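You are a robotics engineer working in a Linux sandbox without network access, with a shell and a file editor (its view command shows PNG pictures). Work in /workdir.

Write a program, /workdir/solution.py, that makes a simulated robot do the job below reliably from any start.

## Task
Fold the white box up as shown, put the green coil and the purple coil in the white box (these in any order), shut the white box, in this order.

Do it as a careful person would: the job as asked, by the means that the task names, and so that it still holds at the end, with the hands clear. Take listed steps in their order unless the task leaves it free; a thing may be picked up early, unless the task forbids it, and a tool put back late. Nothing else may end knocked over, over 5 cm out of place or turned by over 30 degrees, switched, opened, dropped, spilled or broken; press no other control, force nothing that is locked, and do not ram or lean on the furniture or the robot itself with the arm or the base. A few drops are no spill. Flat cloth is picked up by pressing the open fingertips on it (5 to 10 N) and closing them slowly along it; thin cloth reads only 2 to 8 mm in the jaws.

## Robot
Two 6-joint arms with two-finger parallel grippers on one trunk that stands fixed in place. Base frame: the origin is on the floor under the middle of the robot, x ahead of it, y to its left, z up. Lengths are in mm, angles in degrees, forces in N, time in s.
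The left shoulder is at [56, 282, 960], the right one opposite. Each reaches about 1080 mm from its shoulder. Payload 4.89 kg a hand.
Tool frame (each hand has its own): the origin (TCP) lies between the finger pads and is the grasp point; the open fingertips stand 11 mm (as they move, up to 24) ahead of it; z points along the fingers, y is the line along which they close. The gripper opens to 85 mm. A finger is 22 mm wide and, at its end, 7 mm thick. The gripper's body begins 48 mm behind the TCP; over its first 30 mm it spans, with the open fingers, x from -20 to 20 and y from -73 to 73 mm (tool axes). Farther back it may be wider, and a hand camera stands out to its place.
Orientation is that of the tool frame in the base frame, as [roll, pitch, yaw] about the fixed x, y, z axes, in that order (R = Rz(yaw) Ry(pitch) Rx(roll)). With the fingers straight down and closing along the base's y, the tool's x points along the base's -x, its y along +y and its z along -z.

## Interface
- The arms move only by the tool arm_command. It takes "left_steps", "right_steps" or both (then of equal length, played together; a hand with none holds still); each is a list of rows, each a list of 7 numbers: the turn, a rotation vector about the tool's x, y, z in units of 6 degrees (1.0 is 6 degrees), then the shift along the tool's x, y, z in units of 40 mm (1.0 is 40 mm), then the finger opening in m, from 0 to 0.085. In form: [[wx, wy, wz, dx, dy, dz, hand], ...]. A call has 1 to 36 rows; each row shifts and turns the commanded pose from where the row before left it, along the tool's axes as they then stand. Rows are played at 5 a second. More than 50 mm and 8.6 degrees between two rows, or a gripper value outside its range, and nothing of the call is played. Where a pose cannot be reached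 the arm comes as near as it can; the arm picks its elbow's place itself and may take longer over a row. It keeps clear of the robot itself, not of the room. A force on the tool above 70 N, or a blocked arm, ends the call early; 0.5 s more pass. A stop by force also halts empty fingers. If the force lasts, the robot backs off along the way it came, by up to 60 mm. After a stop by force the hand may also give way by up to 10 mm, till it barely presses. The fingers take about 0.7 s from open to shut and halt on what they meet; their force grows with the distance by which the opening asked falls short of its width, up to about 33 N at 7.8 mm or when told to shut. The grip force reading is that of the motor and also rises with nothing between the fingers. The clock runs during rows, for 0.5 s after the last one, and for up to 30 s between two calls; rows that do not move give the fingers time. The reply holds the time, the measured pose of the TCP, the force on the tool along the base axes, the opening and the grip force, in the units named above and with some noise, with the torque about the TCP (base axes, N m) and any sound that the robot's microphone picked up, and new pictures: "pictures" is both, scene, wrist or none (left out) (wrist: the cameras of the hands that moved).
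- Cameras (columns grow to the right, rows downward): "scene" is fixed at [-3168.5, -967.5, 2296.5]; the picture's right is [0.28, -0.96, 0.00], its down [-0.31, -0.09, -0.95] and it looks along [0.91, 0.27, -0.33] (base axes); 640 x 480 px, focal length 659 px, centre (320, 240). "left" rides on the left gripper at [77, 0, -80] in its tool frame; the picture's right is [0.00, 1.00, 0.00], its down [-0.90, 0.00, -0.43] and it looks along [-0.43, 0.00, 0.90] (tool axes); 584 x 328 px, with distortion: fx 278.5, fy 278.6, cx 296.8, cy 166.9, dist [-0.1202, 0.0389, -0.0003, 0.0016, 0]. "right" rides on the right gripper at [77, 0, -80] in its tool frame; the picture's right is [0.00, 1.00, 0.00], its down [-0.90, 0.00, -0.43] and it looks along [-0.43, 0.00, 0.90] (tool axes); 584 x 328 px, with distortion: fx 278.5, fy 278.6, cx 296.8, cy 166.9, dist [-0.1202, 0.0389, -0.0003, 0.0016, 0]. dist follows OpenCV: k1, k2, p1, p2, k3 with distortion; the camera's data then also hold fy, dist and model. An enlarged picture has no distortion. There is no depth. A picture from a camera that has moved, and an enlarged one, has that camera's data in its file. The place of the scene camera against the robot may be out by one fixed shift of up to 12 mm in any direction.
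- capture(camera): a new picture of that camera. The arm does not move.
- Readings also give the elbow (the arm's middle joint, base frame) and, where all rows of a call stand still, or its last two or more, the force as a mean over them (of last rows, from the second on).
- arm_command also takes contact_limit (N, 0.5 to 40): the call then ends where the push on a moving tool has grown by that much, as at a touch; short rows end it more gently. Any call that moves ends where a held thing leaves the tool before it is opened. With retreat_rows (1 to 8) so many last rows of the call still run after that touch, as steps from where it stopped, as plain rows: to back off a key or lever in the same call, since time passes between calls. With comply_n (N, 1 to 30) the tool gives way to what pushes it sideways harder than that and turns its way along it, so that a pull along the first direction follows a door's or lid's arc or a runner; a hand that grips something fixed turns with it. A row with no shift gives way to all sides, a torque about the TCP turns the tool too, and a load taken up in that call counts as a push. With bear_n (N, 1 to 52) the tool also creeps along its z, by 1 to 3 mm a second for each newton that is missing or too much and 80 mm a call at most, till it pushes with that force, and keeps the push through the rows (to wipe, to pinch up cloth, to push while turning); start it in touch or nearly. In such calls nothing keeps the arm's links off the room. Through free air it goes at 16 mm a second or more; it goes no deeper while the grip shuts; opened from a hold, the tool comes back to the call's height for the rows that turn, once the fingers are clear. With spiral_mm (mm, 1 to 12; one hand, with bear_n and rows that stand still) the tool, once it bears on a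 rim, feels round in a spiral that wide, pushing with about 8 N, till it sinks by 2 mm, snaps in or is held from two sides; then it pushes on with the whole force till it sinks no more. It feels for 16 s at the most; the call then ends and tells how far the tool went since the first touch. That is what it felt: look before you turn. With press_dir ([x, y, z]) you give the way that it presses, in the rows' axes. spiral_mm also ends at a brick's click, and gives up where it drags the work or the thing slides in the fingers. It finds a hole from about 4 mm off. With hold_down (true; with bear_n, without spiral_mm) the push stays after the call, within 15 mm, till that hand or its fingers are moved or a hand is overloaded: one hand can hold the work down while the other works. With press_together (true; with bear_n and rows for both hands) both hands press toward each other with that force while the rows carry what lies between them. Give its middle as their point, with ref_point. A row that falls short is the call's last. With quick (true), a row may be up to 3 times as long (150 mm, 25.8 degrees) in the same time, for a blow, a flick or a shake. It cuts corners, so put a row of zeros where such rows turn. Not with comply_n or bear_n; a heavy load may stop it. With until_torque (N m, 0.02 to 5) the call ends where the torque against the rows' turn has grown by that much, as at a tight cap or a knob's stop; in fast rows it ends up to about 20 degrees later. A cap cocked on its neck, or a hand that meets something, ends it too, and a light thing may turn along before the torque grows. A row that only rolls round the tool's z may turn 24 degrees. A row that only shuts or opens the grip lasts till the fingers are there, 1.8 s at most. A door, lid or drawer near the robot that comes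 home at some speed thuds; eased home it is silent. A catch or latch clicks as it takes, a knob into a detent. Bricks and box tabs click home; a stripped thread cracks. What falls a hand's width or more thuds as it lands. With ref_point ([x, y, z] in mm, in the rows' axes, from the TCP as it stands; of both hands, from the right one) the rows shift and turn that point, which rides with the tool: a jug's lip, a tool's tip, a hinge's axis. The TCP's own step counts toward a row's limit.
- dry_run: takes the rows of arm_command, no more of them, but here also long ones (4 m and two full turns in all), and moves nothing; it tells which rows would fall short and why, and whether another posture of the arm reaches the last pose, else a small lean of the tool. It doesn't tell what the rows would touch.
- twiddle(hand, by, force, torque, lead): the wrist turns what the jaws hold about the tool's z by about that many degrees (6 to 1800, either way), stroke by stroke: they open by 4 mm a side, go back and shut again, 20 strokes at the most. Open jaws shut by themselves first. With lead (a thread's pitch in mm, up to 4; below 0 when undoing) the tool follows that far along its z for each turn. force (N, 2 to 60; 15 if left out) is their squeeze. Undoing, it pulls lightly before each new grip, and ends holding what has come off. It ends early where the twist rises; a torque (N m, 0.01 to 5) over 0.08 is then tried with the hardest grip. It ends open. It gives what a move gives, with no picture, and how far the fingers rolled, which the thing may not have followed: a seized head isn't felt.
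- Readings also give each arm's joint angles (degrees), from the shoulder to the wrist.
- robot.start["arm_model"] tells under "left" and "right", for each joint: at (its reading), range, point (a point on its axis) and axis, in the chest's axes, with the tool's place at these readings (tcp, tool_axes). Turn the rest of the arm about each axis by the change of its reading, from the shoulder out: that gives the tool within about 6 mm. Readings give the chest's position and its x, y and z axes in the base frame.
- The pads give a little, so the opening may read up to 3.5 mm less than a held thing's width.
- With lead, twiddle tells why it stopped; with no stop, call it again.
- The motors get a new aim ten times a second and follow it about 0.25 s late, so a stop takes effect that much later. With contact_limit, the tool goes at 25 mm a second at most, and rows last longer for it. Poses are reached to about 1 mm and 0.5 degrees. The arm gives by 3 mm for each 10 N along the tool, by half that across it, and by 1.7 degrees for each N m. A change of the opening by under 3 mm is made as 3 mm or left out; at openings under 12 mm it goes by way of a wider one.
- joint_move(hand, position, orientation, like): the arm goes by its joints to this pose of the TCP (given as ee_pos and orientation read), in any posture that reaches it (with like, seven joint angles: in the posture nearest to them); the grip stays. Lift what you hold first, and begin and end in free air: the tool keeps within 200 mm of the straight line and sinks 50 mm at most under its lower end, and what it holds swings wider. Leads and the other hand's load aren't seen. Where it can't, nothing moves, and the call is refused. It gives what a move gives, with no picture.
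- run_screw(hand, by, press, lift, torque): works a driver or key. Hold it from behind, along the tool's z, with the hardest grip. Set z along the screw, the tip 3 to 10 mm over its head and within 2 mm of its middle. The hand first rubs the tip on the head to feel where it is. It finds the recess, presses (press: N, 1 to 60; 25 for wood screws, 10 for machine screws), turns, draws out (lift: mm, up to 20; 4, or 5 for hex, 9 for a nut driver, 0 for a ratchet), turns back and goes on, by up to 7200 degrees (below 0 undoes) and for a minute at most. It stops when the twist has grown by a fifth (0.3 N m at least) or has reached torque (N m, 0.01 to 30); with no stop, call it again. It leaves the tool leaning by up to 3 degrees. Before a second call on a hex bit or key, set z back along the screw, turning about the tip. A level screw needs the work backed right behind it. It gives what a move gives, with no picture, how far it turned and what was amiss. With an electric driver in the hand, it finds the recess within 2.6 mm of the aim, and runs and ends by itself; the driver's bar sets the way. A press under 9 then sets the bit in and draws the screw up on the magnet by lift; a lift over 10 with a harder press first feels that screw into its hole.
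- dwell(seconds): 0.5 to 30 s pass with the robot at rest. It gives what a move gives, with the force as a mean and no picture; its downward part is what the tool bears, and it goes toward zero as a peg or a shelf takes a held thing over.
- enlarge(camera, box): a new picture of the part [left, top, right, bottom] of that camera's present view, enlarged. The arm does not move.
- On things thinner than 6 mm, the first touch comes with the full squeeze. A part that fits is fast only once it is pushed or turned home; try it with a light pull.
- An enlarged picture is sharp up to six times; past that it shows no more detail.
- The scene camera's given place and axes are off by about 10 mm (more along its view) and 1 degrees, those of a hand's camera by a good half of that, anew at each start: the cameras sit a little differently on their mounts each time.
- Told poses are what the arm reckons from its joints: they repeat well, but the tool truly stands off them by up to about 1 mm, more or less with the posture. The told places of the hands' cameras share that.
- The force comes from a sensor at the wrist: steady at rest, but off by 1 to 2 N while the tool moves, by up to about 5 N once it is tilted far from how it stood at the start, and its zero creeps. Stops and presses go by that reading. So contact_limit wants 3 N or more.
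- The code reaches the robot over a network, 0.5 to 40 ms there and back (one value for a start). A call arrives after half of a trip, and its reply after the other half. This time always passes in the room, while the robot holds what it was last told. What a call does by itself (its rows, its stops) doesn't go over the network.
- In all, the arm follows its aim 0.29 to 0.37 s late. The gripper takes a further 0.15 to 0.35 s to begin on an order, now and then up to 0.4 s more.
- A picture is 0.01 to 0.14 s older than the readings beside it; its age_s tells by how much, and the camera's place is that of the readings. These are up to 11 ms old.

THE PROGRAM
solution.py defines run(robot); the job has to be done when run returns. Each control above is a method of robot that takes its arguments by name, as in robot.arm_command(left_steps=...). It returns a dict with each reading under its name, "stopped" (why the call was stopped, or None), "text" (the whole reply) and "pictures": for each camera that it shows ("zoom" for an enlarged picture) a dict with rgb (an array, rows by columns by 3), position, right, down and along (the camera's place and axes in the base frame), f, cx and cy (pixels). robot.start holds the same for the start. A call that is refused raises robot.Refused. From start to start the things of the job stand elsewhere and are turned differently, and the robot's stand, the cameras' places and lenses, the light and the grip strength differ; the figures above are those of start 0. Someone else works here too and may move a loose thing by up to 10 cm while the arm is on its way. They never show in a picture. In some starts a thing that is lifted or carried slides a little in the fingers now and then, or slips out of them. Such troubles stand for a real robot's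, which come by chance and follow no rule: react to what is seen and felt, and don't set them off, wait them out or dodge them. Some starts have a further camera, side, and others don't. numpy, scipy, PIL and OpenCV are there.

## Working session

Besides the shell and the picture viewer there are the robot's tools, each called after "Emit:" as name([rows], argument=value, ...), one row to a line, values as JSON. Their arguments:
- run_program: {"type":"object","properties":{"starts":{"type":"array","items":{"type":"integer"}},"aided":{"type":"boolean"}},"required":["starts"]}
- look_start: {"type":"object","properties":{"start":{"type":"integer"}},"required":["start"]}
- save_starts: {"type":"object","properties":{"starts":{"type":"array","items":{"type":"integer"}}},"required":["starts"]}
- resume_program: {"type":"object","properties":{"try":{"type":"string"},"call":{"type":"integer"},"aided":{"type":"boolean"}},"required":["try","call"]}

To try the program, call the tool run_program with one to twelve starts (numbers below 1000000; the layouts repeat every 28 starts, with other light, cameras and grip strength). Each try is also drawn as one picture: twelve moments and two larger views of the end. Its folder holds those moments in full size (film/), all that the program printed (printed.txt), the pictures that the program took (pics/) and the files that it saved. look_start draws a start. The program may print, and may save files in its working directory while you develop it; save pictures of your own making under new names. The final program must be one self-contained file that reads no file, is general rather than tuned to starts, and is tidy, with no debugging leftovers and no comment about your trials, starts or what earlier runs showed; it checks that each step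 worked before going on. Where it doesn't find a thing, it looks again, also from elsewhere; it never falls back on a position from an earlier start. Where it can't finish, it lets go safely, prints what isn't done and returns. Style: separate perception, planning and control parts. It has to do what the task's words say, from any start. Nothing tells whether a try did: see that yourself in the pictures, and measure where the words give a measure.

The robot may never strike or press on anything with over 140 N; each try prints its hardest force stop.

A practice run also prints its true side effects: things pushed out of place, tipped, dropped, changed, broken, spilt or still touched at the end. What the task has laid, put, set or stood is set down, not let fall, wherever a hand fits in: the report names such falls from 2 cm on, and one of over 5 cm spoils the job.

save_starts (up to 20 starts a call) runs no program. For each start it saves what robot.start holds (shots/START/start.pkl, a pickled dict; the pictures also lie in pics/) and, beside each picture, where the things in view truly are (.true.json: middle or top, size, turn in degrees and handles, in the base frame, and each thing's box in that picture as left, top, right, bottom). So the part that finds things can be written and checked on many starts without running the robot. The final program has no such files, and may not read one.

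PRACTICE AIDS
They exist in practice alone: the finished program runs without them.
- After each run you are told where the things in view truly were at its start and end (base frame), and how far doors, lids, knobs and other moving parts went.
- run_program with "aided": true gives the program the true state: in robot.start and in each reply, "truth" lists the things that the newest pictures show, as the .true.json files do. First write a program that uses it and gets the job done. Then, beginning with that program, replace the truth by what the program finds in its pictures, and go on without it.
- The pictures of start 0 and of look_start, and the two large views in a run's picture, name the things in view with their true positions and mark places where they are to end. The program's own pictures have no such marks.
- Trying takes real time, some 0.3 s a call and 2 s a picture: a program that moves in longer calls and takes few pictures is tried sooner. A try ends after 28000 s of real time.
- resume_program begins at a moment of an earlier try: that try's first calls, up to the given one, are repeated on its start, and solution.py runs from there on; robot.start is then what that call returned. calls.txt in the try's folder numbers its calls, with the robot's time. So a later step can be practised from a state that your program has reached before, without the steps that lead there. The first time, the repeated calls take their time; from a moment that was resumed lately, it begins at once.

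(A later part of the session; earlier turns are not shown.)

```bash
cd /workdir && cat old/lib.py; for f in dev/model.py dev/clear.py dev/debug.py dev/e.py dev/off.py dev/t1.py dev/t2.py; do echo "#### $f"; cat $f; done
```

```text
import numpy as np, cv2, json
from scipy.spatial.transform import Rotation as Rot
A=lambda *a: np.array(a,float)
def unit(v): v=np.asarray(v,float); return v/np.linalg.norm(v)
def rot(axis,deg): return Rot.from_rotvec(unit(axis)*np.radians(deg)).as_matrix()
X,Y,Z=np.eye(3)
DOWN=np.diag([-1.,1,-1])
def frame(z,y):
    z=unit(z); y=unit(np.asarray(y,float)-np.dot(y,z)*z); return np.column_stack([np.cross(y,z),y,z])
LOG=open('log.txt','w')
def log(*a):
    print(*a,file=LOG); LOG.flush()
def f1(v): return np.round(np.asarray(v,float),1).tolist()
class Bot:
    def __init__(s,robot):
        s.robot=robot; s.r=robot.start; s.g={h:min(.085,max(0,s.r[h+'_opening']/1000)) for h in('left','right')}
        s.cmd={h:s.pose(h) for h in s.g}; s.th={}; s.take(s.r); s.n=0
        import pickle; m=s.r.get('arm_model') or pickle.loads(bytes.fromhex(MODEL)); s.kin={h:Kin(m[h],A(0,0,960)) for h in s.g}
    def take(s,r):
        for t in r.get('truth') or []: s.th[t['name']]=t
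    def pose(s,h): return np.array(s.r[h+'_ee_pos'],float),Rot.from_euler('xyz',s.r[h+'_orientation'],degrees=True).as_matrix()
    def force(s,h): return np.array(s.r[h+'_wrist_force'])
    def go(s,left=None,right=None,step=30,turn=6,hold=0,tag='',**kw):
        """left/right: list of (p,R,g) waypoints, same length"""
        W={h:w for h,w in(('left',left),('right',right)) if w is not None}
        W={h:([w] if isinstance(w,tuple) else w) for h,w in W.items()}
        rows={h:[] for h in W}; cur={h:s.cmd[h] for h in W}
        for k in range(len(next(iter(W.values())))):
            n=1
            for h in W:
                p,R,g=W[h][k]; p0,R0=cur[h]
                n=max(n,np.linalg.norm(p-p0)/step,np.degrees(Rot.from_matrix(R0.T@R).magnitude())/turn)
            n=int(np.ceil(n-1e-6))
            for h in W:
                p,R1,g=W[h][k]; p0,R=cur[h]; rv=Rot.from_matrix(R.T@R1).as_rotvec()/n
                if g is not None: s.g[h]=g/1000
                for i in range(n):
                    rows[h].append([float(x) for x in list(np.degrees(rv)/6)+list(R.T@(p-p0)/n/40)+[s.g[h]]]); R=R@Rot.from_rotvec(rv).as_matrix()
                cur[h]=(np.array(p,float),R1)
        for h in W: rows[h]+=[[0.]*6+[s.g[h]]]*hold
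        N=len(rows[h]); c={h:s.pose(h) if h not in W else s.cmd[h] for h in s.g}; worst=1e9; G={h:s.r[h+'_opening'] for h in s.g}; miss=0
        for i in range(N):
            for h in W:
                p,R=c[h]; r=rows[h][i]; c[h]=(p+R@A(*r[3:6])*40,R@Rot.from_rotvec(np.radians(A(*r[:3])*6)).as_matrix()); G[h]=r[6]*1000
            if i%2==0 or i==N-1:
                S={h:s.kin[h].spheres(*c[h],G[h]) for h in s.g}; worst=min(worst,gap(S['left'][0],S['right'][0])[0]); miss=max(miss,*[S[h][1] for h in W])
        if worst<25 or miss>2: log('   !! gap %.0f miss %.0f'%(worst,miss),tag)
        if worst<3: raise SystemExit
        if kw.pop('dry',False):
            r=s.robot.dry_run(**{h+'_steps':rows[h][:36] for h in W}); log('DRY',tag,r['text'][:500].replace('\n',' / ')); return r
        for i in range(0,N,36):
            k=dict(kw)
            if i+36<N: k.pop('pictures',None)
            s.r=s.robot.arm_command(**{h+'_steps':rows[h][i:i+36] for h in W},**k); s.take(s.r)
            if s.r['stopped']: break
        for h in W: s.cmd[h]=s.pose(h) if (s.r['stopped'] or 'bear_n' in kw or 'comply_n' in kw) else cur[h]
        s.show(tag,W)
        return s.r['stopped']
    def show(s,tag,W):
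        extra=[l for l in s.r['text'].split('\n') if l.split(':')[0] not in s.r and not l.startswith(('head','left joints allow','right joints allow','truth'))]
        log(tag,'t=%.0f'%s.r['time'],*['%s p%s e%s F%s o%.1f'%(h[0].upper(),f1(s.pose(h)[0]),f1(s.pose(h)[0]-s.cmd[h][0]),f1(s.force(h)),s.r[h+'_opening']) for h in W],*['| oF%s'%f1(s.force(h)) for h in s.g if h not in W],(s.r['stopped'] or '')[:70],*[e[:200] for e in extra],*[k+'='+str(s.r[k]) for k in s.r if 'sound' in k or 'heard' in k])
    def look(s,cam='scene',tag='',only=None):
        r=s.robot.capture(camera=cam); s.take(r)
        b=s.th.get('white box',{})
        ab=lambda n:''.join(w[0] for w in n.split()[2:]).replace('l','L',1) if n.endswith(' lid') else ''.join(w[0] for w in n.split()[2:])
        an={ab(t['name']):t['now'] for t in r.get('truth') or [] if 'now' in t}
        order='ls rs lfe rfe lbe rbe fw wt iw bw L llw rlw lf'.split()
        log('  LOOK',tag,'%d,%d,%d y%d t%d'%(*b.get('centre'),b.get('yaw'),b.get('tilt')),' '.join(('%s%.1f' if k in('fw','wt','iw','ls','rs') else '%s%.0f')%(k,an[k]) for k in order if abs(an.get(k,0))>2))
        return r
    def box(s):
        t=s.th['white box']; c=np.array(t['centre'],float); c[2]=740
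        num=den=0
        ref={'lid flap':(0,291.5),'lid':(0,199.2)}
        a=np.radians(t['yaw'])
        return c,rot(Z,t['yaw'])
MODEL='800495ad060000000000007d94288c046c656674947d94288c026174945d942847bff4f5c28f5c28f647401d3d70a3d70a3d470000000000000000474059870a3d70a3d747405b5c28f5c28f5c47405683333333333347bff547ae147ae148658c0572616e6765945d94285d942847c065400000000000474065400000000000655d942847c057c0000000000047405c000000000000655d9428470000000000000000470000000000000000655d9428474000000000000000474064800000000000655d942847c050800000000000474071100000000000655d942847c065400000000000474065400000000000655d942847c065e00000000000474065e0000000000065658c05706f696e74945d94285d942847404e00000000000047407a400000000000470000000000000000655d942847404f99999999999a474071a00000000000470000000000000000655d942847404f99999999999a474071a00000000000470000000000000000655d942847405c8ccccccccccd474079e3333333333347407a580000000000655d942847407e3ccccccccccd47407a6b3333333333474072333333333333655d942847407e6b33333333334740727ccccccccccd474072333333333333655d9428474082566666666666474072a1999999999a474067e6666666666665658c0461786973945d94285d942847000000000000000047000000000000000047bff0000000000000655d942847bf977318fc504817473feffd8adab9f55a470000000000000000655d9428470000000000000000470000000000000000470000000000000000655d942847bf977318fc504817473feffd8adab9f55a470000000000000000655d9428473f977318fc50481747bfeffd8adab9f55a470000000000000000655d9428473feffd8adab9f55a473f977318fc504817473f3a36e2eb1c432d655d942847bf33a92a3055326147bf4a36e2eb1c432d473ff000000000000065658c06736c69646573945d942889898989898989658c03746370945d9428474082566666666666474072a3333333333347404899999999999a658c09746f6f6c5f61786573945d94285d942847bff0000000000000473f33a92a3055326147bf33a92a30553261655d9428473f33a92a30553261473ff0000000000000473f4a36e2eb1c432d655d9428473f33a92a30553261473f4a36e2eb1c432d47bff00000000000006565758c057269676874947d942868035d94284740270f5c28f5c28f474008147ae147ae14470000000000000000474058e147ae147ae1474059a47ae147ae144740567eb851eb851f47402723d70a3d70a46568055d94285d942847c065400000000000474065400000000000655d942847c057c0000000000047405c000000000000655d9428470000000000000000470000000000000000655d9428474000000000000000474064800000000000655d942847c050800000000000474071100000000000655d942847c065400000000000474065400000000000655d942847c065e00000000000474065e000000000006565680e5d94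285d942847404e00000000000047c07a400000000000470000000000000000655d942847404033333333333347c071cccccccccccd470000000000000000655d942847404033333333333347c071cccccccccccd470000000000000000655d942847405420000000000047c0798b333333333347407a866666666666655d942847407c76666666666647c074c3333333333347407534cccccccccd655d942847407ae0000000000047c069f6666666666647407534cccccccccd655d942847408080cccccccccd47c06776666666666647406deccccccccccd656568175d94285d9428470000000000000000470000000000000000473ff0000000000000655d942847bfc99652bd3c3611473fef5a858793dd98470000000000000000655d9428470000000000000000470000000000000000470000000000000000655d942847bfc99652bd3c3611473fef5a858793dd98470000000000000000655d9428473fc99652bd3c361147bfef5a858793dd98470000000000000000655d942847bfef5a858793dd9847bfc99652bd3c361147bf46f0068db8bac7655d9428473f43a92a30553261473f40624dd2f1a9fc47bff0000000000000656568205d9428898989898989896568225d942847408081999999999a47c06773333333333347405859999999999a6568245d94285d942847bff0000000000000473f43a92a3055326147bf43a92a30553261655d9428473f43a92a30553261473ff0000000000000473f40624dd2f1a9fc655d9428473f43a92a30553261473f40624dd2f1a9fc47bff0000000000000656575752e'
#### dev/model.py
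MODEL='800495ad060000000000007d94288c046c656674947d94288c026174945d942847bff4f5c28f5c28f647401d3d70a3d70a3d470000000000000000474059870a3d70a3d747405b5c28f5c28f5c47405683333333333347bff547ae147ae148658c0572616e6765945d94285d942847c065400000000000474065400000000000655d942847c057c0000000000047405c000000000000655d9428470000000000000000470000000000000000655d9428474000000000000000474064800000000000655d942847c050800000000000474071100000000000655d942847c065400000000000474065400000000000655d942847c065e00000000000474065e0000000000065658c05706f696e74945d94285d942847404e00000000000047407a400000000000470000000000000000655d942847404f99999999999a474071a00000000000470000000000000000655d942847404f99999999999a474071a00000000000470000000000000000655d942847405c8ccccccccccd474079e3333333333347407a580000000000655d942847407e3ccccccccccd47407a6b3333333333474072333333333333655d942847407e6b33333333334740727ccccccccccd474072333333333333655d9428474082566666666666474072a1999999999a474067e6666666666665658c0461786973945d94285d942847000000000000000047000000000000000047bff0000000000000655d942847bf977318fc504817473feffd8adab9f55a470000000000000000655d9428470000000000000000470000000000000000470000000000000000655d942847bf977318fc504817473feffd8adab9f55a470000000000000000655d9428473f977318fc50481747bfeffd8adab9f55a470000000000000000655d9428473feffd8adab9f55a473f977318fc504817473f3a36e2eb1c432d655d942847bf33a92a3055326147bf4a36e2eb1c432d473ff000000000000065658c06736c69646573945d942889898989898989658c03746370945d9428474082566666666666474072a3333333333347404899999999999a658c09746f6f6c5f61786573945d94285d942847bff0000000000000473f33a92a3055326147bf33a92a30553261655d9428473f33a92a30553261473ff0000000000000473f4a36e2eb1c432d655d9428473f33a92a30553261473f4a36e2eb1c432d47bff00000000000006565758c057269676874947d942868035d94284740270f5c28f5c28f474008147ae147ae14470000000000000000474058e147ae147ae1474059a47ae147ae144740567eb851eb851f47402723d70a3d70a46568055d94285d942847c065400000000000474065400000000000655d942847c057c0000000000047405c000000000000655d9428470000000000000000470000000000000000655d9428474000000000000000474064800000000000655d942847c050800000000000474071100000000000655d942847c065400000000000474065400000000000655d942847c065e00000000000474065e000000000006565680e5d94285d942847404e00000000000047c07a400000000000470000000000000000655d942847404033333333333347c071cccccccccccd470000000000000000655d94284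7404033333333333347c071cccccccccccd470000000000000000655d942847405420000000000047c0798b333333333347407a866666666666655d942847407c76666666666647c074c3333333333347407534cccccccccd655d942847407ae0000000000047c069f6666666666647407534cccccccccd655d942847408080cccccccccd47c06776666666666647406deccccccccccd656568175d94285d9428470000000000000000470000000000000000473ff0000000000000655d942847bfc99652bd3c3611473fef5a858793dd98470000000000000000655d9428470000000000000000470000000000000000470000000000000000655d942847bfc99652bd3c3611473fef5a858793dd98470000000000000000655d9428473fc99652bd3c361147bfef5a858793dd98470000000000000000655d942847bfef5a858793dd9847bfc99652bd3c361147bf46f0068db8bac7655d9428473f43a92a30553261473f40624dd2f1a9fc47bff0000000000000656568205d9428898989898989896568225d942847408081999999999a47c06773333333333347405859999999999a6568245d94285d942847bff0000000000000473f43a92a3055326147bf43a92a30553261655d9428473f43a92a30553261473ff0000000000000473f40624dd2f1a9fc655d9428473f43a92a30553261473f40624dd2f1a9fc47bff0000000000000656575752e'
#### dev/clear.py
def hand_pts(g):
    P=[]; tl=finger_reach(g)
    for sy in(1,-1):
        for z in np.arange(tl-7,tl-44,-9):
            for x in(-4,4): P.append((x,sy*(g/2+6.5),z,7.5))
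        a=A(sy*(g/2+12),tl-45); c=A(sy*(53+g*.13),-62-g*.3); d=A(sy*(25+g*.42),tl-47)
        for t in np.linspace(0,1,7):
            for q in(a+(A(sy*13,-70)-a)*t,d+(c-d)*t):
                for x in(-10,10): P.append((x,q[0],q[1],10))
    for y in(-24,0,24):
        for z in(-68,-85): P.append((0,y,z,21))
    for z in np.arange(-125,-255,-15): P.append((0,0,z,40))
    for z in(-105,):
        for x,y in((0,18),(0,-18),(18,0),(-18,0)): P.append((x,y,z,21))
    P+=[(83,0,-95,20),(60,0,-110,9),(48,0,-117,9),(-42,0,-95,20),(-42,0,-110,20)]
    return np.array(P,float)
class Kin:
    def __init__(s,m,chest):
        s.m=m; s.ix=[0,1,3,4,5,6]; s.q0=np.array(m['at'])[s.ix]; s.pt=np.array(m['point'])[s.ix]+chest; s.ax=np.array(m['axis'])[s.ix]
        s.p0=np.array(m['tcp'])+chest; s.R0=np.array(m['tool_axes']).T; s.rng=np.array(m['range'])[s.ix]; s.q=s.q0.copy()
    def fk(s,q):
        R=np.eye(3); t=np.zeros(3); pts=[]; axs=[]
        for i in range(6):
            p=R@s.pt[i]+t; a=R@s.ax[i]; pts.append(p); axs.append(a); Q=rot(a,q[i]-s.q0[i]); R=Q@R; t=Q@(t-p)+p
        return R@s.p0+t,R@s.R0,np.array(pts),np.array(axs)
    def ik(s,p,R):
        q=s.q.copy()
        for it in range(80):
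            pp,RR,pts,axs=s.fk(q); e=np.r_[p-pp,200*Rot.from_matrix(R@RR.T).as_rotvec()]
            if np.linalg.norm(e)<.3: break
            J=np.vstack([np.cross(axs,pp-pts).T,200*axs.T]); d=np.degrees(J.T@np.linalg.solve(J@J.T+100*np.eye(6),e))
            q=np.clip(q+d*min(1,15/np.abs(d).max()),s.rng[:,0],s.rng[:,1])
        s.q=q; return q,np.linalg.norm(e)
    def spheres(s,p,R,g):
        q,err=s.ik(p,R); _,_,pts,axs=s.fk(q); H=hand_pts(g); S=[np.c_[p+H[:,:3]@R.T,H[:,3]]]; w=p-242*R[:,2]
        seg=lambda a,b,r: np.c_[np.linspace(a,b,max(2,int(np.linalg.norm(a-b)/20))),np.full(max(2,int(np.linalg.norm(a-b)/20)),r)]
        S+=[seg(w-15*R[:,2],w,42),seg(w,pts[4]+15*unit(pts[4]-w),42),seg(pts[4],pts[3],42),seg(pts[3],pts[2],45)]
        return np.vstack(S),err
def gap(a,b):
    D=np.linalg.norm(a[:,None,:3]-b[None,:,:3],axis=2)-a[:,None,3]-b[None,:,3]; i,k=np.unravel_index(D.argmin(),D.shape); return D.min(),i,k
#### dev/debug.py

import json, pickle, sys
LOG=open('log.txt','w')
def log(*a): print(*a,file=LOG); LOG.flush()
def f1(v): return '['+','.join('%.1f'%x for x in v)+']'
A=vec; rot=turn; Rot=Rotation
def frame(z,y):
    z=unit(z); y=unit(y-(y@z)*z); return np.column_stack([np.cross(y,z),y,z])
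TH={}
def take(r):
    for t in r.get('truth') or []: TH[t['name']]=t
_move=Arms.move; _init=Arms.__init__; KIN={}
def dinit(s,robot):
    _init(s,robot); m=robot.start.get('arm_model') or pickle.loads(bytes.fromhex(MODEL))
    for h in HANDS: KIN[h]=Kin(m[h],vec(0,0,960))
    take(robot.start)
def caller():
    f=sys._getframe(2)
    while f.f_code.co_name in('go','arrive','dmove'): f=f.f_back
    return '%s:%d'%(f.f_code.co_name,f.f_lineno)
NCALL=[0]; ABORT=[True]
def dmove(s,hand,*path,**k):
    tag=caller(); other=HANDS[hand=='left']; o=s.pose(other); So=KIN[other].spheres(o.p,o.R,o.grip)[0]; worst=1e9; miss=0; wall=0
    P=s.subdivide(s.aim[hand],path,k.get('step',30),k.get('swing',6))
    for q in P[::2]+P[-1:]:
        S,e=KIN[hand].spheres(q.p,q.R,q.grip); worst=min(worst,gap(S,So)[0]); miss=max(miss,e); wall=max(wall,abs(KIN[hand].fk(KIN[hand].q)[2][2:,1]).max())
    if worst<20 or miss>2 or wall>640: log('   !! gap %.0f miss %.0f wall %.0f'%(worst,miss,wall),tag)
    if worst<0 and ABORT[0]: raise SystemExit
    n=len(s.sounds); st=_move(s,hand,*path,**k); take(s.readings); p=s.pose(hand)
    log(tag,'t=%.0f'%s.readings['time'],hand[0].upper(),'p'+f1(p.p),'e'+f1(p.p-s.aim[hand].p),'F'+f1(s.force(hand)),'o%.1f'%p.grip,'| oF'+f1(s.force(other)),(st or '')[:60],s.sounds[n:].strip())
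    return st
Arms.move=dmove; Arms.__init__=dinit
def peek(arms,tag='',cam='scene',only=None):
    r=arms.robot.capture(camera=cam); take(r); b=TH.get('white box')
    if not b: return
    ab=lambda n:''.join(w[0] for w in n.split()[2:]).replace('l','L',1) if n.endswith(' lid') else ''.join(w[0] for w in n.split()[2:])
    an={ab(t['name']):t['now'] for t in r.get('truth') or [] if 'now' in t}
    order=(only or 'ls rs lfe rfe lbe rbe fw wt iw bw L llw rlw lf').split()
    log('  LOOK',tag,'%d,%d,%d y%d t%d'%(*b.get('centre'),b.get('yaw'),b.get('tilt')),' '.join('%s%.0f'%(k,an[k]) for k in order if abs(an.get(k,0))>2))
    return BoxFrame(*b['centre'][:2],740,b['yaw'])
#### dev/e.py
def viewing(T,R,d): return Pose(T-R@(vec(77,0,-80)+d*vec(-sin(18),0,cos(18))),R,85)
def run(robot):
    arms=Arms(robot); DOWN=tool_axes(-Z,-X); out=[]
    b=TH['white box']; B=BoxFrame(*b['centre'][:2],740,b['yaw']); M=B.at(0,63*(1 if abs(b['yaw'])<90 else 1))
    def shot(h,zoom=False):
        r=robot.capture(camera=h); p=arms.pose(h); out.append(dict(hand=h,pic=r['pictures'][h],p=p.p,R=p.R,truth=r.get('truth')))
        if zoom:
            for x in (40,200,360):
                for y in (10,130):
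                    z=robot.enlarge(camera=h,box=[x,y,x+200,y+135]); out.append(dict(hand=h,pic=z['pictures']['zoom'],p=p.p,R=p.R,zoom=1))
    park={'left':Pose(vec(520,400,1120),DOWN,85),'right':Pose(vec(560,-300,1120),DOWN,85)}
    for h in HANDS: arms.rise(h,1120); arms.arrive(h,park[h]); shot(h)
    for h,L in (('left',[(0,0),(70,0),(-70,0),(0,-25)]),('right',[(0,0),(70,0),(-60,0),(0,-25)])):
        for yaw,tilt in L:
            R=turn(Z,yaw)@turn(Y,tilt)@DOWN; T=M if h=='left' else M*vec(1,0,1)+vec(0,min(M[1],100),0)
            arms.arrive(h,viewing(T,R,360),settle=2); shot(h,zoom=(h=='left' and yaw==0 and tilt==0 and abs(b['centre'][0]-804)<1))
        arms.arrive(h,park[h])
    pickle.dump(out,open('views.pkl','wb'))
#### dev/off.py
import glob,os
_o=os.getcwd(); 
_src=''.join(open(f).read() for f in sorted(glob.glob('/workdir/src/*.py'))+['/workdir/dev/model.py','/workdir/dev/clear.py','/workdir/dev/debug.py'])
os.chdir('/tmp'); exec(compile(_src,'/tmp/all.py','exec')); open('/tmp/all.py','w').write(_src); os.chdir(_o)
_m=pickle.loads(bytes.fromhex(MODEL))
for h in HANDS: KIN[h]=Kin(_m[h],vec(0,0,960))
np.set_printoptions(precision=1,suppress=True,linewidth=150)
#### dev/t1.py
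exec(open('/workdir/dev/off.py').read())
import time
def mkview(d,h,mount=None):
    poses=[Pose(vec(*d[x+'_ee_pos']),Rotation.from_euler('xyz',d[x+'_orientation'],degrees=True).as_matrix(),85) for x in HANDS]
    return View(h,d['pictures'][h],poses,np.zeros(6))
for s in range(28):
    d=pickle.load(open(f'shots/{s}/start.pkl','rb')); t0=time.time()
    T=[t for f in glob.glob(f'shots/{s}/pics/*.true.json') for j in [json.load(open(f))] for t in (j if isinstance(j,list) else j.get('things',j))]
    b=[t for t in T if t['name']=='white box'][0]
    V=[mkview(d,h) for h in HANDS]
    B=search_box(V[0],{},vec(800,150),range(0,360,4),(710,740,770)); t1=time.time()
    S=fit_box(V[:1],BoxFrame(*B.origin[:2],740,B.yaw),{}); t2=time.time()
    co=[find_coil(v,c,740) for c in COIL_HUES for v in V[1:]]
    print(s,B.origin-vec(*b['centre']),round(B.yaw-b['yaw']),S.box.origin-vec(*b['centre']),'%.1f sup %.2f'%(S.box.yaw-b['yaw'],S.support['box']),'edge %.0f %.3f'%find_table_edge(V,740),[c and (c[0][:2].round().tolist(),round(c[1],2)) for c in co],'%.1f %.1f'%(t1-t0,t2-t1))
#### dev/t2.py
exec(open('/workdir/dev/off.py').read())
import time
from collections import defaultdict
def load(f):
    D=[d for d in pickle.load(open(f,'rb')) if 'zoom' not in d]
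    return D,[View(d['hand'],d['pic'],[Pose(d['p'],d['R'],85)],np.zeros(6)) for d in D]
def draw(v,box,folds,k=1,reach=3):
    im=cv2.resize(v.rgb[...,::-1].astype(np.uint8),None,fx=k,fy=k,interpolation=cv2.INTER_CUBIC); o=Outline(v,box,folds,reach); m=o.misses(panel_places(box,folds))
    for e,n,d,f in zip(o.edges,o.normals,m,o.found):
        cv2.circle(im,tuple(np.round((e-n*d+.5)*k-.5).astype(int).tolist()),1,(0,255,0) if f and abs(d)<1 else (0,0,255),-1)
    return im
if __name__=='__main__':
  R=defaultdict(list)
  for f in sys.argv[1:]:
    D,V=load(f); t0=time.time()
    b=[t for d in D for t in d['truth'] if t['name']=='white box'][0]
    B=search_box(V[0],{},vec(800,150),range(0,360,4),(710,740,770))
    S=fit_box(V,B,{},calibrate=True)
    print(f,S.box.origin-vec(*b['centre'])+Z,'%.2f'%(S.box.yaw-b['yaw']),'sup %.2f'%S.support['box'],S.mounts,'%.1f s'%(time.time()-t0))
    for v in V:
        o=Outline(v,S.box,{},3); m=o.misses(panel_places(S.box,{})); s1=fit_box([v],S.box,{})
        print('   ',v.hand,len(m),'rms %.2f mean %.2f'%(np.std(m[o.found]),m[o.found].mean()),s1.box.origin-S.box.origin,'%.2f'%(s1.box.yaw-S.box.yaw),[c and (c[0][:2].round(1).tolist(),round(c[1],2)) for c in (find_coil(v,c,740) for c in COIL_HUES)])
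        for n,p,d,ok in zip(o.names,o.flat,m,o.found):
            if ok:
                C=PANELS[n].corners[:,:2]; Dn=np.roll(C,-1,0)-C; t=np.clip(((p[:2]-C)*Dn).sum(1)/(Dn**2).sum(1),0,1); i=np.linalg.norm(C+t[:,None]*Dn-p[:2],axis=1).argmin()
                mid=C[i]+Dn[i]/2; R[(n.replace('near ','').replace('far ',''),abs(round(mid[0])),round(mid[1]))].append(d)
    print('   edge %.0f %.3f'%find_table_edge(V[:2],740),{tuple(t['centre'][:2]) for d in D for t in d['truth'] if t['name']=='coil'})
  print(*['%s:%.2f(%d)'%(k,np.median(v),len(v)) for k,v in sorted(R.items())])
  v=V[7]; im=draw(v,S.box,{},3)
  ring=27.5*np.array([(cos(a),sin(a),0) for a in range(0,360,15)])
  for t in D[7]['truth']:
    if t['name']=='coil':
        for s in(1,-1):
            for p in v.project(vec(*t['centre'][:2],752.5)+ring+s*12.5*Z): cv2.circle(im,tuple(np.round(p*3+1).astype(int).tolist()),1,(0,255,255),-1)
  cv2.imwrite('pics/a.png',im[:,:1400])
```

```bash
cd /workdir && tail -40 runs/046_start2/solution.py | cut -c1-220; echo; for r in 014 015 016 017 018 019 020 021 022; do echo "### $r"; ls runs | grep "^$r"; awk '/^def run/{f=1} f' runs/${r}_*/solution.py | cut -c1-240; done
```

```text
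NCALL=[0]; ABORT=[True]
def dmove(s,hand,*path,**k):
    tag=caller(); other=HANDS[hand=='left']; o=s.pose(other); So=KIN[other].spheres(o.p,o.R,o.grip)[0]; worst=1e9; miss=0; wall=0
    P=s.subdivide(s.aim[hand],path,k.get('step',30),k.get('swing',6))
    for q in P[::2]+P[-1:]:
        S,e=KIN[hand].spheres(q.p,q.R,q.grip); worst=min(worst,gap(S,So)[0]); miss=max(miss,e); wall=max(wall,abs(KIN[hand].fk(KIN[hand].q)[2][2:,1]).max())
    if worst<20 or miss>2 or wall>640: log('   !! gap %.0f miss %.0f wall %.0f'%(worst,miss,wall),tag)
    if worst<0 and ABORT[0]: raise SystemExit
    n=len(s.sounds); st=_move(s,hand,*path,**k); take(s.readings); p=s.pose(hand)
    log(tag,'t=%.0f'%s.readings['time'],hand[0].upper(),'p'+f1(p.p),'e'+f1(p.p-s.aim[hand].p),'F'+f1(s.force(hand)),'o%.1f'%p.grip,'| oF'+f1(s.force(other)),(st or '')[:60],s.sounds[n:].strip())
    return st
Arms.move=dmove; Arms.__init__=dinit
def peek(arms,tag='',cam='scene',only=None):
    r=arms.robot.capture(camera=cam); take(r); b=TH.get('white box')
    if not b: return
    ab=lambda n:''.join(w[0] for w in n.split()[2:]).replace('l','L',1) if n.endswith(' lid') else ''.join(w[0] for w in n.split()[2:])
    an={ab(t['name']):t['now'] for t in r.get('truth') or [] if 'now' in t}
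    order=(only or 'ls rs lfe rfe lbe rbe fw wt iw bw L llw rlw lf').split()
    log('  LOOK',tag,'%d,%d,%d y%d t%d'%(*b.get('centre'),b.get('yaw'),b.get('tilt')),' '.join('%s%.0f'%(k,an[k]) for k in order if abs(an.get(k,0))>2))
    return BoxFrame(*b['centre'][:2],740,b['yaw'])
def run(robot):
    arms=Arms(robot); s=Skills(arms); B=s.box=peek(arms); h='left'
    DOWN=tool_axes(-Z,-X)
    s.lift_clear(h,150); arms.go(h,Pose(B.at(0,330,150),DOWN,0))
    Rh=tool_axes(leaning(-B.V,30),-B.V-Z)
    s.hold_down('right',B.at(0,150,3),Rh); B=s.box=peek(arms)
    s.fold(h,B.at(0,270.5),B.V,42.5,122,tool_axes(-Z,B.V)); B=s.box=peek(arms)
    s.fold(h,B.at(72,222),B.U,43,165,DOWN); B=s.box=peek(arms)
    s.fold(h,B.at(-72,222),-B.U,43,165,DOWN,on_table=False); B=s.box=peek(arms)
    arms.go(h,Pose(B.at(0,330,150),DOWN,0))
    s.lift_clear('right',150); B=s.box=peek(arms)
    s.clamp_front('right'); s.raise_lid(h); B=s.box=peek(arms)
    s.come_down(h,s.pushing_lid(28,0,124,25),210); peek(arms)
    W=[(28,0,124,25),(60,3,124,25),(85,8,124,25),(90,35,124,25),(90,52,124,25)]
    arms.go(h,*[s.pushing_lid(*x) for a,c in zip(W,W[1:]) for x in np.linspace(a,c,6)[1:]],settle=2); peek(arms)
    arms.go(h,s.pushing_lid(90,52,54,25),step=10); peek(arms)
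    arms.go(h,*[s.pushing_lid(90,52,54,25,g) for g in np.linspace(7,70,10)],settle=3); peek(arms)
    arms.go(h,s.pushing_lid(90,52,56,38,70),s.straddling(52),settle=2); peek(arms)
    arms.set_grip('right',30); a=arms.aim['right']; arms.go('right',shifted(a,-70*a.R[:,2]),shifted(a,-70*a.R[:,2]-100*B.V)); peek(arms)
    arms.go(h,*map(s.straddling,(58,64,70)),settle=2); peek(arms)

### 014
014_start2
def run(robot):
    j=Job(robot); j.locate()
    for su in (-1,):
        j.hold('right',j.P(-su*20,-20),-j.V,35)
        e=j.U*su
        j.lift('left',j.P(su*76.5,0),e,51.5,table=su>0); j.locate('lifted')
        j.push('left',j.P(su*76.5,45),e,51.5,20,138); j.locate('side')
        for a in (138,138,138,155,170):
            j.push('left',j.P(su*76.5,45),e,51.5,55,a,again=True); j.locate('side')
        j.up('left')
        j.up('right')
    j.hold('right',j.P(0,-20),-j.V,35)
    j.ear('left',1,1,160,75); j.locate('ear')
    j.ear('left',-1,1,170,85); j.locate('ear')
    j.up('right'); j.park('right')
    j.hold('left',j.P(0,20),j.V,30)
    j.ear('right',1,-1,170,75); j.locate('ear')
    j.ear('right',-1,-1,160,85); j.locate('ear')
### 015
015_start2
def run(robot):
    j=Job(robot); j.locate()
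    for su in (1,-1):
        j.hold('right',j.P(-su*20,-20),-j.V,35)
        e=j.U*su
        j.lift('left',j.P(su*76.5,0),e,51.5,table=su>0); j.locate('lifted')
        j.push('left',j.P(su*76.5,45),e,51.5,20,140)
        for a in (140,140):
            j.push('left',j.P(su*76.5,45),e,51.5,55,a,again=True)
        j.up('left'); j.locate('side')
    j.hold('right',j.P(0,-20),-j.V,35,15)
    j.ear('left',1,1,162); j.locate('ear')
    j.ear('left',-1,1,162); j.locate('ear')
    j.up('right'); j.park('right')
    j.hold('left',j.P(0,20),j.V,30)
    j.ear('right',1,-1,162); j.locate('ear')
    j.ear('right',-1,-1,162); j.locate('ear')
    j.lift('right',j.P(0,-131.2),-j.V,53.8); j.locate('lifted')
    j.raise_front('right'); j.locate('raised')
    j.roll('right'); j.locate('rolled')
### 016
016_start2
def run(robot):
    j=Job(robot); j.locate()
    t=np.radians(78); ax=j.D(np.cos(t),0,np.sin(t)); n=j.D(-np.sin(t),0,np.cos(t)); t=np.radians(-40); m=-j.V*np.sin(t)-n*np.cos(t)
    R=frame(-(ax+.14*m),j.V); j.b.go(right=[(A(806,-15,840),R,0),(A(792,-15,771),R,0)],dry=True)
    j.ear('right',1,-1,162); j.locate('ear')
    j.ear('right',-1,-1,162); j.locate('ear')
    j.lift('right',j.P(0,-131.2),-j.V,53.8); j.locate('lifted')
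    j.raise_front('right'); j.locate('raised')
    j.roll('right'); j.locate('rolled')
### 017
017_start2
def run(robot):
    j=Job(robot); j.locate()
    j.roll('right'); j.locate('rolled')
### 018
018_start2
def run(robot):
    j=Job(robot); j.locate(); s=j; h='right'; su,sv=-1,-1
    t=np.radians(72); ax=s.D(su*np.cos(t),0,np.sin(t)); n=s.D(-su*np.sin(t),0,np.cos(t))
    H=s.P(su*76.5,sv*73.2,1.5)
    e=s.V*sv; R=frame(-ax,s.V); hull=HULL@R.T
    def pt(a,side=1):
        t=np.radians(a); d=e*np.cos(t)+n*np.sin(t); m=side*(e*np.sin(t)-n*np.cos(t))
        return (H+ax*12+d*44+m*(1.5+(-hull@m).max())-R[:,2]*24.5,R,0)
    p=pt(60); s.mv(h,[(p[0]+70*Z,p[1],0),p],tag='by ear')
    def cyc(a,dw):
        s.mv(h,[pt(x) for x in np.linspace(60,a,10)],hold=2,tag='ear'); s.b.look(tag='max')
        if dw:
            s.b.r=robot.dwell(seconds=dw); s.b.show('dwell',[h])
        s.mv(h,[pt(x) for x in np.linspace(a,60,10)],tag='ease'); s.b.look(tag='res')
    cyc(158,0); cyc(158,30); cyc(158,30); cyc(158,0)
    robot.dwell(seconds=30); s.b.look(tag='later')
    s.up(h); p=pt(120,-1); s.mv(h,[(p[0]+70*Z,p[1],0),p],tag='by ear')
    for a in (85,75,65):
        s.mv(h,[pt(x,-1) for x in np.linspace(120,a,6)],hold=2,tag='rev'); s.b.look(tag='min')
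        s.mv(h,[pt(x,-1) for x in np.linspace(a,120,6)],tag='ease'); s.b.look(tag='res')
    s.up(h); p=pt(50); s.mv(h,[(p[0]+70*Z,p[1],0),p],tag='by ear')
    cyc(100,0); cyc(120,0)
### 019
019_start2
def run(robot):
    j=Job(robot); j.locate()
    for su in (1,-1):
        j.hold('right',j.P(-su*20,-20),-j.V,35)
        e=j.U*su
        j.lift('left',j.P(su*76.5,0),e,51.5,table=su>0); j.locate('lifted')
        j.push('left',j.P(su*76.5,45),e,51.5,20,156)
        j.up('left'); j.locate('side')
    j.hold('right',j.P(0,-20),-j.V,35,15)
    j.ear('left',1,1,162)
    j.ear('left',-1,1,162); j.locate('ear')
    j.up('right'); j.park('right')
    j.hold('left',j.P(0,20),j.V,30)
    j.ear('right',1,-1,162)
    j.ear('right',-1,-1,162); j.locate('ear')
    j.lift('right',j.P(0,-131.2),-j.V,53.8); j.locate('lifted')
    j.raise_front('right'); j.locate('raised')
    j.roll('right'); j.locate('rolled')
### 020
020_start2
def run(robot):
    j=Job(robot); j.locate(); s=j; b=j.b
    s.up('left',110)
    R=frame(-Z*np.cos(np.radians(40))-s.V*np.sin(np.radians(40))-s.U*.15,s.V); T=R@A(0,0,24.5)
    at=s.P(42,-69,58)
    b.go(left=[(at+40*Z-T,R,0),(at+8*Z-T,R,0)],dry=True)
    s.mv('left',[(at+40*Z-T,R,0),(at+8*Z-T,R,0)],tag='hover '); b.look()
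    for n in (5,12,25,40):
        s.mv('left',b.cmd['left']+(0,),tag='press',bear_n=n,hold=8,hold_down=True,press_dir=[float(x) for x in R.T@-Z]); b.look()
    s.mv('right',b.cmd['right']+(0,),hold=5,tag='squeeze'); b.look()
    s.mv('right',b.cmd['right']+(30,),hold=5,tag='open'); b.look()
    s.up('left',110); b.look()
    s.up('right',150); b.look()
    log(b.r['text'][-600:])
### 021
021_start2
def run(robot):
    j=Job(robot); j.locate(); s=j; b=j.b
    s.up('left',110)
    R=frame(-Z*np.cos(np.radians(40))-s.V*np.sin(np.radians(40))-s.U*.15,s.V); T=R@A(0,0,24.5)
    at=s.P(42,-79,58)
    s.mv('left',[(at+40*Z-T,R,0),(at+8*Z-T,R,0)],tag='hover '); b.look()
    for n in (5,12,25,40):
        s.mv('left',b.cmd['left']+(0,),tag='press',bear_n=n,hold=8,hold_down=True,press_dir=[float(x) for x in R.T@-Z]); b.look()
    s.mv('right',b.cmd['right']+(0,),hold=5,tag='squeeze'); b.look()
    s.mv('right',b.cmd['right']+(30,),hold=5,tag='open'); b.look()
    s.up('left',110); b.look()
    s.up('right',150); b.look()
### 022
022_start2
def run(robot):
    j=Job(robot); j.locate(); s=j; b=j.b
    s.up('left',130)
    R=frame(-Z,s.U); R=R if R[:,0]@s.V>0 else frame(-Z,-s.U)
    at=s.P(0,76,54+11)
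    s.mv('left',[(at+70*Z,R,85),(at+8*Z,R,85)],tag='hover '); b.look()
    s.mv('left',b.cmd['left']+(85,),tag='press',bear_n=8,hold=6); b.look()
    s.mv('left',b.cmd['left']+(74,),tag='press',bear_n=20,hold=8,hold_down=True); b.look()
    j.locate()
    j.roll('right'); j.locate('rolled')
```

```bash
cd /workdir && for r in 031 034 035 036; do echo "### $r"; ls runs | grep "^$r"; awk '/^def run/{f=1} f' runs/${r}_*/solution.py | cut -c1-260; done; cat runs/019_start2/log.txt | cut -c1-170 | tail -50; cat runs/022_start2/log.txt | cut -c1-170
```

```text
### 031
031_start2
def run(robot):
    j=Job(robot); j.locate(); s=j; b=j.b; h='right'
    log(list(b.r.keys()))
    R=b.cmd[h][1]; pd=[float(x) for x in R.T@-Z]
    s.mv(h,b.cmd[h]+(14,),tag='press',bear_n=52,hold=20,press_dir=pd); b.look()
    log(b.r['text'][:900])
    robot.dwell(seconds=10); b.look()
    p=b.cmd[h][0]
    for d in (18,22,26,29,31):
        s.mv(h,(p-d*Z,R,14),tag='deeper',hold=6,step=4); b.look()
        if b.force(h)[2]>63: break
    s.mv(h,(p,R,30),tag='back',hold=2)
    s.up(h,130); b.look()
    log(json.dumps([(k,t.get('centre'),t.get('now')) for k,t in b.th.items()]))
### 034
034_start2
def run(robot):
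    j=Job(robot); j.locate(); s=j; b=j.b; h='right'
    R=b.cmd[h][1]; pd=[float(x) for x in R.T@-Z]; p=b.cmd[h][0]
    s.mv(h,(p-25*Z,R,14),tag='repress',hold=6,step=4); b.look()
    for k in range(4):
        s.sync('left'); s.mv('left',(b.cmd['left'][0]+3.5*Z,b.cmd['left'][1],None),tag='leftup',hold=4); b.look()
        if 'click' in b.r['text']: return
    s.mv('left',(b.cmd['left'][0],b.cmd['left'][1],85),tag='leftopen',hold=4); b.look()
    for k in range(2):
        s.mv(h,(p,R,14),tag='release',hold=2,step=8); b.look()
        s.mv(h,(p-25*Z,R,14),tag='repress',hold=6,step=4); b.look()
### 035
035_start2
def run(robot):
    j=Job(robot); j.locate(); s=j; b=j.b; h='left'
    for k in('left','right'): s.mv(k,b.cmd[k]+(85 if k=='left' else 30,),hold=3); s.up(k,130)
    s.park('right')
    s.mv(h,s.view(h,s.P(0,-70,45),s.D(0,-1,-1.1),210,s.V+Z),tag='view',hold=2)
    s.zoom(h,s.P(-68,-72,50),20,'z0');s.zoom(h,s.P(68,-72,50),20,'z1');s.zoom(h,s.P(-42,-70,5),30,'z2');s.zoom(h,s.P(42,-70,5),30,'z3')
### 036
036_start2
def run(robot):
    j=Job(robot); j.locate(); s=j; b=j.b; h='left'
    R=frame(-Z,s.U); R=R if R[:,0]@s.V>0 else frame(-Z,-s.U)
    at=lambda w:(s.P(0,-68,w)-R@A(0,0,24.5),R,0)
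    s.mv(h,[at(90),at(60)],hold=4,tag='o')
    for w in (52,48,44,40,36,32,28):
        s.mv(h,at(w),hold=4,tag='p%d'%w,step=2); b.look('left')
        if 'click' in b.r['text']: break
    s.mv(h,at(100),hold=4,tag='up'); b.look('left')
by ear t=173 R p[549.1, -7.5, 778.1] e[-0.3, -0.1, 0.6] F[-0.2, -0.5, 0.3] o0.0 | oF[-6.3, 0.7, 35.7] 
ear t=179 R p[621.2, 43.9, 779.6] e[-0.5, 0.6, -0.1] F[0.3, -1.4, -0.3] o0.0 | oF[-5.3, 0.9, 35.3] 
ease t=181 R p[618.9, -27.6, 779.5] e[0.3, 0.1, -0.5] F[0.7, -0.3, 0.7] o0.0 | oF[-6.1, 0.8, 35.6] 
up t=183 R p[618.9, -26.7, 850.5] e[0.0, 0.9, 0.5] F[-0.1, -0.2, -0.3] o0.0 | oF[-5.9, 0.7, 35.3] 
  LOOK ear 671,80,741 y-1 t0 ls84 rs82 lfe85 rfe84 lbe84 rbe84
up t=184 R p[618.4, -26.7, 850.0] e[-0.5, 0.0, -0.5] F[0.0, -0.4, -0.2] o0.0 | oF[-5.9, 0.5, 35.3] 
over t=186 R p[667.9, -98.9, 771.3] e[0.0, -0.8, 0.3] F[-0.6, -0.7, 0.3] o34.0 | oF[-2.8, -0.2, 35.1] 
touch t=187 R p[668.4, -98.7, 765.0] e[0.0, 0.0, 0.0] F[-0.9, -0.1, 1.8] o34.0 | oF[-2.9, -0.2, 35.1] stopped in row 7 (right hand): the force on the tool changed by as m
in t=189 R p[668.5, -89.1, 764.9] e[-0.1, -0.4, -0.1] F[-0.2, -1.2, 1.6] o34.0 | oF[-2.7, -0.1, 34.8] 
in t=191 R p[668.2, -86.8, 765.1] e[-0.4, -2.1, 0.1] F[0.9, -6.5, -0.2] o34.7 | oF[-2.9, -0.3, 34.8] 
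in t=192 R p[668.2, -85.8, 765.0] e[-0.5, -4.0, 0.0] F[-0.9, -13.3, 0.2] o36.1 | oF[-2.4, 0.5, 34.9] 
lift t=196 R p[669.0, -64.2, 806.5] e[-0.0, -2.1, 3.0] F[0.1, -9.1, 6.7] o35.6 | oF[-2.3, 2.7, 34.6] 
let go t=198 R p[668.3, -75.5, 811.5] e[-0.5, 0.6, 0.0] F[0.2, -0.6, 0.1] o34.0 | oF[-2.8, 2.6, 34.8] 
  LOOK lifted 671,81,741 y-1 t0 ls84 rs82 lfe85 rfe84 lbe84 rbe84 iw17
behind t=199 R p[666.9, -103.0, 771.3] e[-0.9, 0.6, 0.1] F[0.0, -1.3, 0.3] o34.0 | oF[-3.3, 2.2, 35.6] 
raise t=201 R p[668.0, -78.3, 791.4] e[-0.2, -0.5, 0.3] F[0.0, -4.1, 0.3] o34.5 | oF[-2.8, 2.4, 35.1] 
  LOOK  672,81,741 y-1 t0 ls84 rs82 lfe85 rfe84 lbe84 rbe84 fw2 wt7 iw31
raise t=204 R p[668.5, -47.4, 834.2] e[-0.3, 0.0, -0.3] F[0.5, -2.5, -0.9] o34.0 | oF[-2.8, 2.3, 35.0] 
  LOOK  672,81,741 y-1 t0 ls84 rs82 lfe85 rfe84 lbe84 rbe84 fw30 wt10 iw34
raise t=206 R p[668.5, -5.7, 856.7] e[-1.0, -0.2, 0.1] F[-1.1, -2.8, 0.7] o34.0 | oF[-2.5, 2.2, 34.8] 
  LOOK  672,81,741 y-1 t0 ls84 rs82 lfe85 rfe84 lbe84 rbe84 fw60 wt9 iw33
raise t=209 R p[669.4, 44.2, 853.8] e[-1.0, 0.0, -0.2] F[-0.2, -3.7, 0.9] o34.5 | oF[-2.5, 2.2, 35.0] 
  LOOK  672,81,741 y-1 t0 ls84 rs82 lfe91 rfe91 lbe84 rbe84 fw91 wt10 iw34
raise t=211 R p[669.3, 52.4, 846.1] e[-1.2, -0.1, 1.6] F[0.8, -3.5, 2.4] o34.5 | oF[-2.2, 2.3, 34.9] 
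  LOOK  672,81,741 y-1 t0 ls84 rs82 lfe101 rfe98 lbe84 rbe84 fw91 wt16 iw44
ease t=214 R p[667.3, -70.8, 816.5] e[-1.0, 0.5, -0.3] F[-0.4, 0.0, 0.4] o34.0 | oF[-2.4, 2.4, 35.0] 
  LOOK  672,81,741 y-1 t0 ls84 rs82 lfe85 rfe84 lbe84 rbe84 fw40 wt2 iw20
up t=216 R p[668.0, -70.7, 890.4] e[0.7, 0.1, 0.4] F[-0.5, -0.3, -0.2] o34.0 | oF[-1.8, 2.1, 34.8] 
  LOOK raised 672,81,741 y-1 t0 ls84 rs82 lfe85 rfe84 lbe84 rbe84 fw40 wt2 iw20
W0 50.428154821884576
behind t=218 R p[668.9, -121.2, 768.6] e[0.4, -1.6, 2.1] F[-1.1, -6.2, 5.8] o52.4 | oF[-1.8, 1.5, 34.7] 
roll90 t=224 R p[670.5, 10.9, 803.5] e[-0.3, -0.6, 1.6] F[-0.5, -3.4, 2.4] o51.3 | oF[-1.8, 2.0, 34.9] 
  LOOK  672,81,741 y-1 t0 ls83 rs82 lfe104 rfe100 lbe84 rbe84 fw92 wt35 iw50
roll110 t=226 R p[670.3, 10.2, 792.9] e[-0.5, -0.2, 2.7] F[0.0, -2.0, 5.9] o49.2 | oF[-1.5, 1.9, 34.6] 
  LOOK  672,81,741 y-1 t0 ls83 rs82 lfe99 rfe97 lbe84 rbe84 fw91 wt30 iw72
roll130 t=228 R p[670.7, 10.8, 791.3] e[0.0, 0.0, 0.0] F[-0.5, -0.8, 2.4] o38.0 | oF[-1.7, 2.0, 34.8] stopped in row 7 (right hand): the held thing left the tool; the com
roll130 t=230 R p[670.5, 10.2, 789.9] e[-0.3, 0.0, 1.3] F[-0.9, -0.6, 3.5] o38.0 | oF[-1.5, 1.8, 34.8] 
  LOOK  672,81,741 y-1 t0 ls84 rs84 lfe92 rfe92 lbe84 rbe84 fw90 wt33 iw93
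roll150 t=232 R p[670.6, 10.9, 789.9] e[-0.2, 1.5, 2.4] F[-2.0, 0.2, 6.8] o29.2 | oF[-1.3, 1.6, 34.6] 
  LOOK  672,81,741 y-1 t0 ls85 rs85 lfe90 rfe90 lbe84 rbe84 fw89 wt34 iw107
roll165 t=234 R p[670.7, 10.0, 788.4] e[-0.0, 1.2, 2.1] F[-0.4, 2.2, 4.4] o21.6 | oF[-1.3, 1.4, 34.6] 
  LOOK  672,81,741 y-1 t0 ls86 rs86 lfe90 rfe90 lbe84 rbe84 fw89 wt41 iw115
roll176 t=236 R p[670.8, 9.0, 786.3] e[0.1, 0.8, 0.6] F[-0.1, 0.5, 3.3] o13.6 | oF[-1.2, 1.1, 34.6] 
  LOOK  672,81,741 y-1 t0 ls87 rs87 lfe90 rfe90 lbe84 rbe84 fw90 wt48 iw122
squeeze t=238 R p[670.6, 7.6, 785.6] e[-0.1, -0.3, 0.1] F[2.9, -0.1, 1.6] o9.2 | oF[-1.5, 1.3, 34.8] 
  LOOK  672,81,741 y-1 t0 ls88 rs88 lfe90 rfe90 lbe84 rbe84 fw90 wt58 iw121
open t=240 R p[670.3, 8.7, 785.3] e[-0.4, 0.8, -0.2] F[-1.0, 1.6, 1.6] o30.4 | oF[-1.4, 1.3, 34.6] 
  LOOK  672,81,741 y-1 t0 ls88 rs88 lfe90 rfe90 lbe84 rbe84 fw89 wt46 iw113
up t=242 R p[670.9, 7.5, 889.9] e[0.6, -1.2, -0.1] F[0.0, -0.3, 0.1] o29.9 | oF[-1.0, 1.3, 34.5] 
  LOOK rolled 672,81,741 y-1 t0 ls88 rs87 lfe86 rfe85 lbe84 rbe84 fw52 wt28 iw70
  LOOK  672,81,741 y-1 t0 ls84 rs82 lfe85 rfe84 lbe84 rbe84 fw40 wt2 iw20
up t=217 L p[671.6, 111.8, 854.1] e[-1.3, -1.8, -15.9] F[0.6, 0.0, -1.2] o0.0 | oF[-0.2, -0.8, -0.2] 
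hover  t=222 L p[673.0, 156.9, 812.9] e[-0.3, -0.1, -0.1] F[0.1, 0.4, 0.6] o84.9 | oF[-0.7, -0.9, -0.5] 
  LOOK  672,81,742 y-1 t0 ls84 rs82 lfe85 rfe84 lbe84 rbe84 fw40 wt2 iw20
press t=224 L p[674.0, 156.9, 803.3] e[0.0, 0.0, 0.0] F[0.2, 0.8, 4.5] o86.0 | oF[-0.3, -0.5, -0.2] 
  LOOK  672,81,741 y-1 t0 ls87 rs86 lfe85 rfe84 lbe84 rbe84 fw40 wt2 iw20
press t=227 L p[673.6, 156.9, 802.8] e[0.0, 0.0, 0.0] F[-2.9, 1.6, 20.3] o78.0 | oF[-0.3, -1.0, -0.8] 
  LOOK  672,81,741 y-1 t0 ls92 rs92 lfe88 rfe88 lbe84 rbe84 fw40 wt2 iw20
  LOOK  672,81,741 y-1 t0 ls92 rs92 lfe88 rfe88 lbe84 rbe84 fw40 wt2 iw20
W0 50.428154821884576
behind t=229 R p[668.9, -121.6, 768.4] e[0.4, -2.0, 1.9] F[-1.6, -5.5, 6.1] o52.4 | oF[-2.4, 1.2, 19.4] 
roll90 t=235 R p[671.2, 10.5, 803.2] e[0.4, -1.0, 1.3] F[-0.8, -3.2, 3.1] o51.5 | oF[-2.2, 1.2, 19.9] 
  LOOK  672,81,741 y-1 t0 ls92 rs92 lfe90 rfe90 lbe84 rbe84 fw90 wt36 iw51
roll110 t=238 R p[671.3, 10.3, 790.6] e[0.5, -0.1, 0.4] F[0.9, -0.2, 3.3] o48.8 | oF[-2.1, 0.8, 19.9] 
  LOOK  672,81,741 y-1 t0 ls92 rs92 lfe90 rfe90 lbe84 rbe84 fw90 wt49 iw58
roll130 t=240 R p[670.9, 10.5, 790.2] e[0.0, 0.0, 0.0] F[0.1, -0.1, 0.7] o38.0 | oF[-1.9, 1.1, 19.8] stopped in row 7 (right hand): the held thing left the tool; the comm
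roll130 t=241 R p[671.3, 10.6, 790.1] e[0.5, 0.4, 1.5] F[-1.7, -0.8, 3.0] o38.0 | oF[-1.9, 0.9, 19.6] 
  LOOK  673,81,741 y-1 t0 ls92 rs92 lfe90 rfe90 lbe84 rbe84 fw90 wt53 iw72
roll150 t=243 R p[671.1, 9.6, 788.7] e[0.3, 0.2, 1.2] F[0.5, 0.3, 3.4] o26.9 | oF[-1.8, 0.7, 19.7] 
  LOOK  673,81,741 y-1 t0 ls92 rs92 lfe90 rfe90 lbe84 rbe84 fw90 wt53 iw94
roll165 t=245 R p[671.1, 8.9, 787.0] e[0.4, 0.1, 0.7] F[1.8, 0.0, 1.9] o18.4 | oF[-1.9, 0.7, 20.0] 
  LOOK  673,81,741 y-1 t0 ls92 rs92 lfe90 rfe90 lbe85 rbe84 fw90 wt55 iw107
roll176 t=247 R p[671.1, 8.3, 786.2] e[0.4, 0.1, 0.5] F[1.5, 0.1, 2.0] o12.9 | oF[-1.7, 0.5, 19.8] 
  LOOK  673,80,741 y-1 t0 ls92 rs92 lfe90 rfe90 lbe85 rbe84 fw90 wt55 iw117
squeeze t=249 R p[671.0, 7.3, 785.6] e[0.3, -0.6, 0.1] F[1.7, -0.6, 1.6] o9.2 | oF[-1.4, 0.3, 19.9] 
  LOOK  673,80,741 y-1 t0 ls92 rs92 lfe90 rfe90 lbe85 rbe84 fw91 wt58 iw122
open t=252 R p[671.2, 7.9, 785.2] e[0.5, -0.0, -0.3] F[0.0, 2.3, -0.1] o30.4 | oF[-1.4, 0.3, 19.8] 
  LOOK  673,80,741 y-1 t0 ls92 rs92 lfe90 rfe90 lbe85 rbe84 fw89 wt49 iw110
up t=254 R p[670.7, 8.0, 890.0] e[-0.5, 0.1, 0.0] F[-0.1, -0.3, 0.0] o29.9 | oF[-1.4, -0.1, 19.0] 
  LOOK rolled 673,80,742 y-1 t0 ls92 rs92 lfe90 rfe90 lbe85 rbe84 fw88 wt46 iw99
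```

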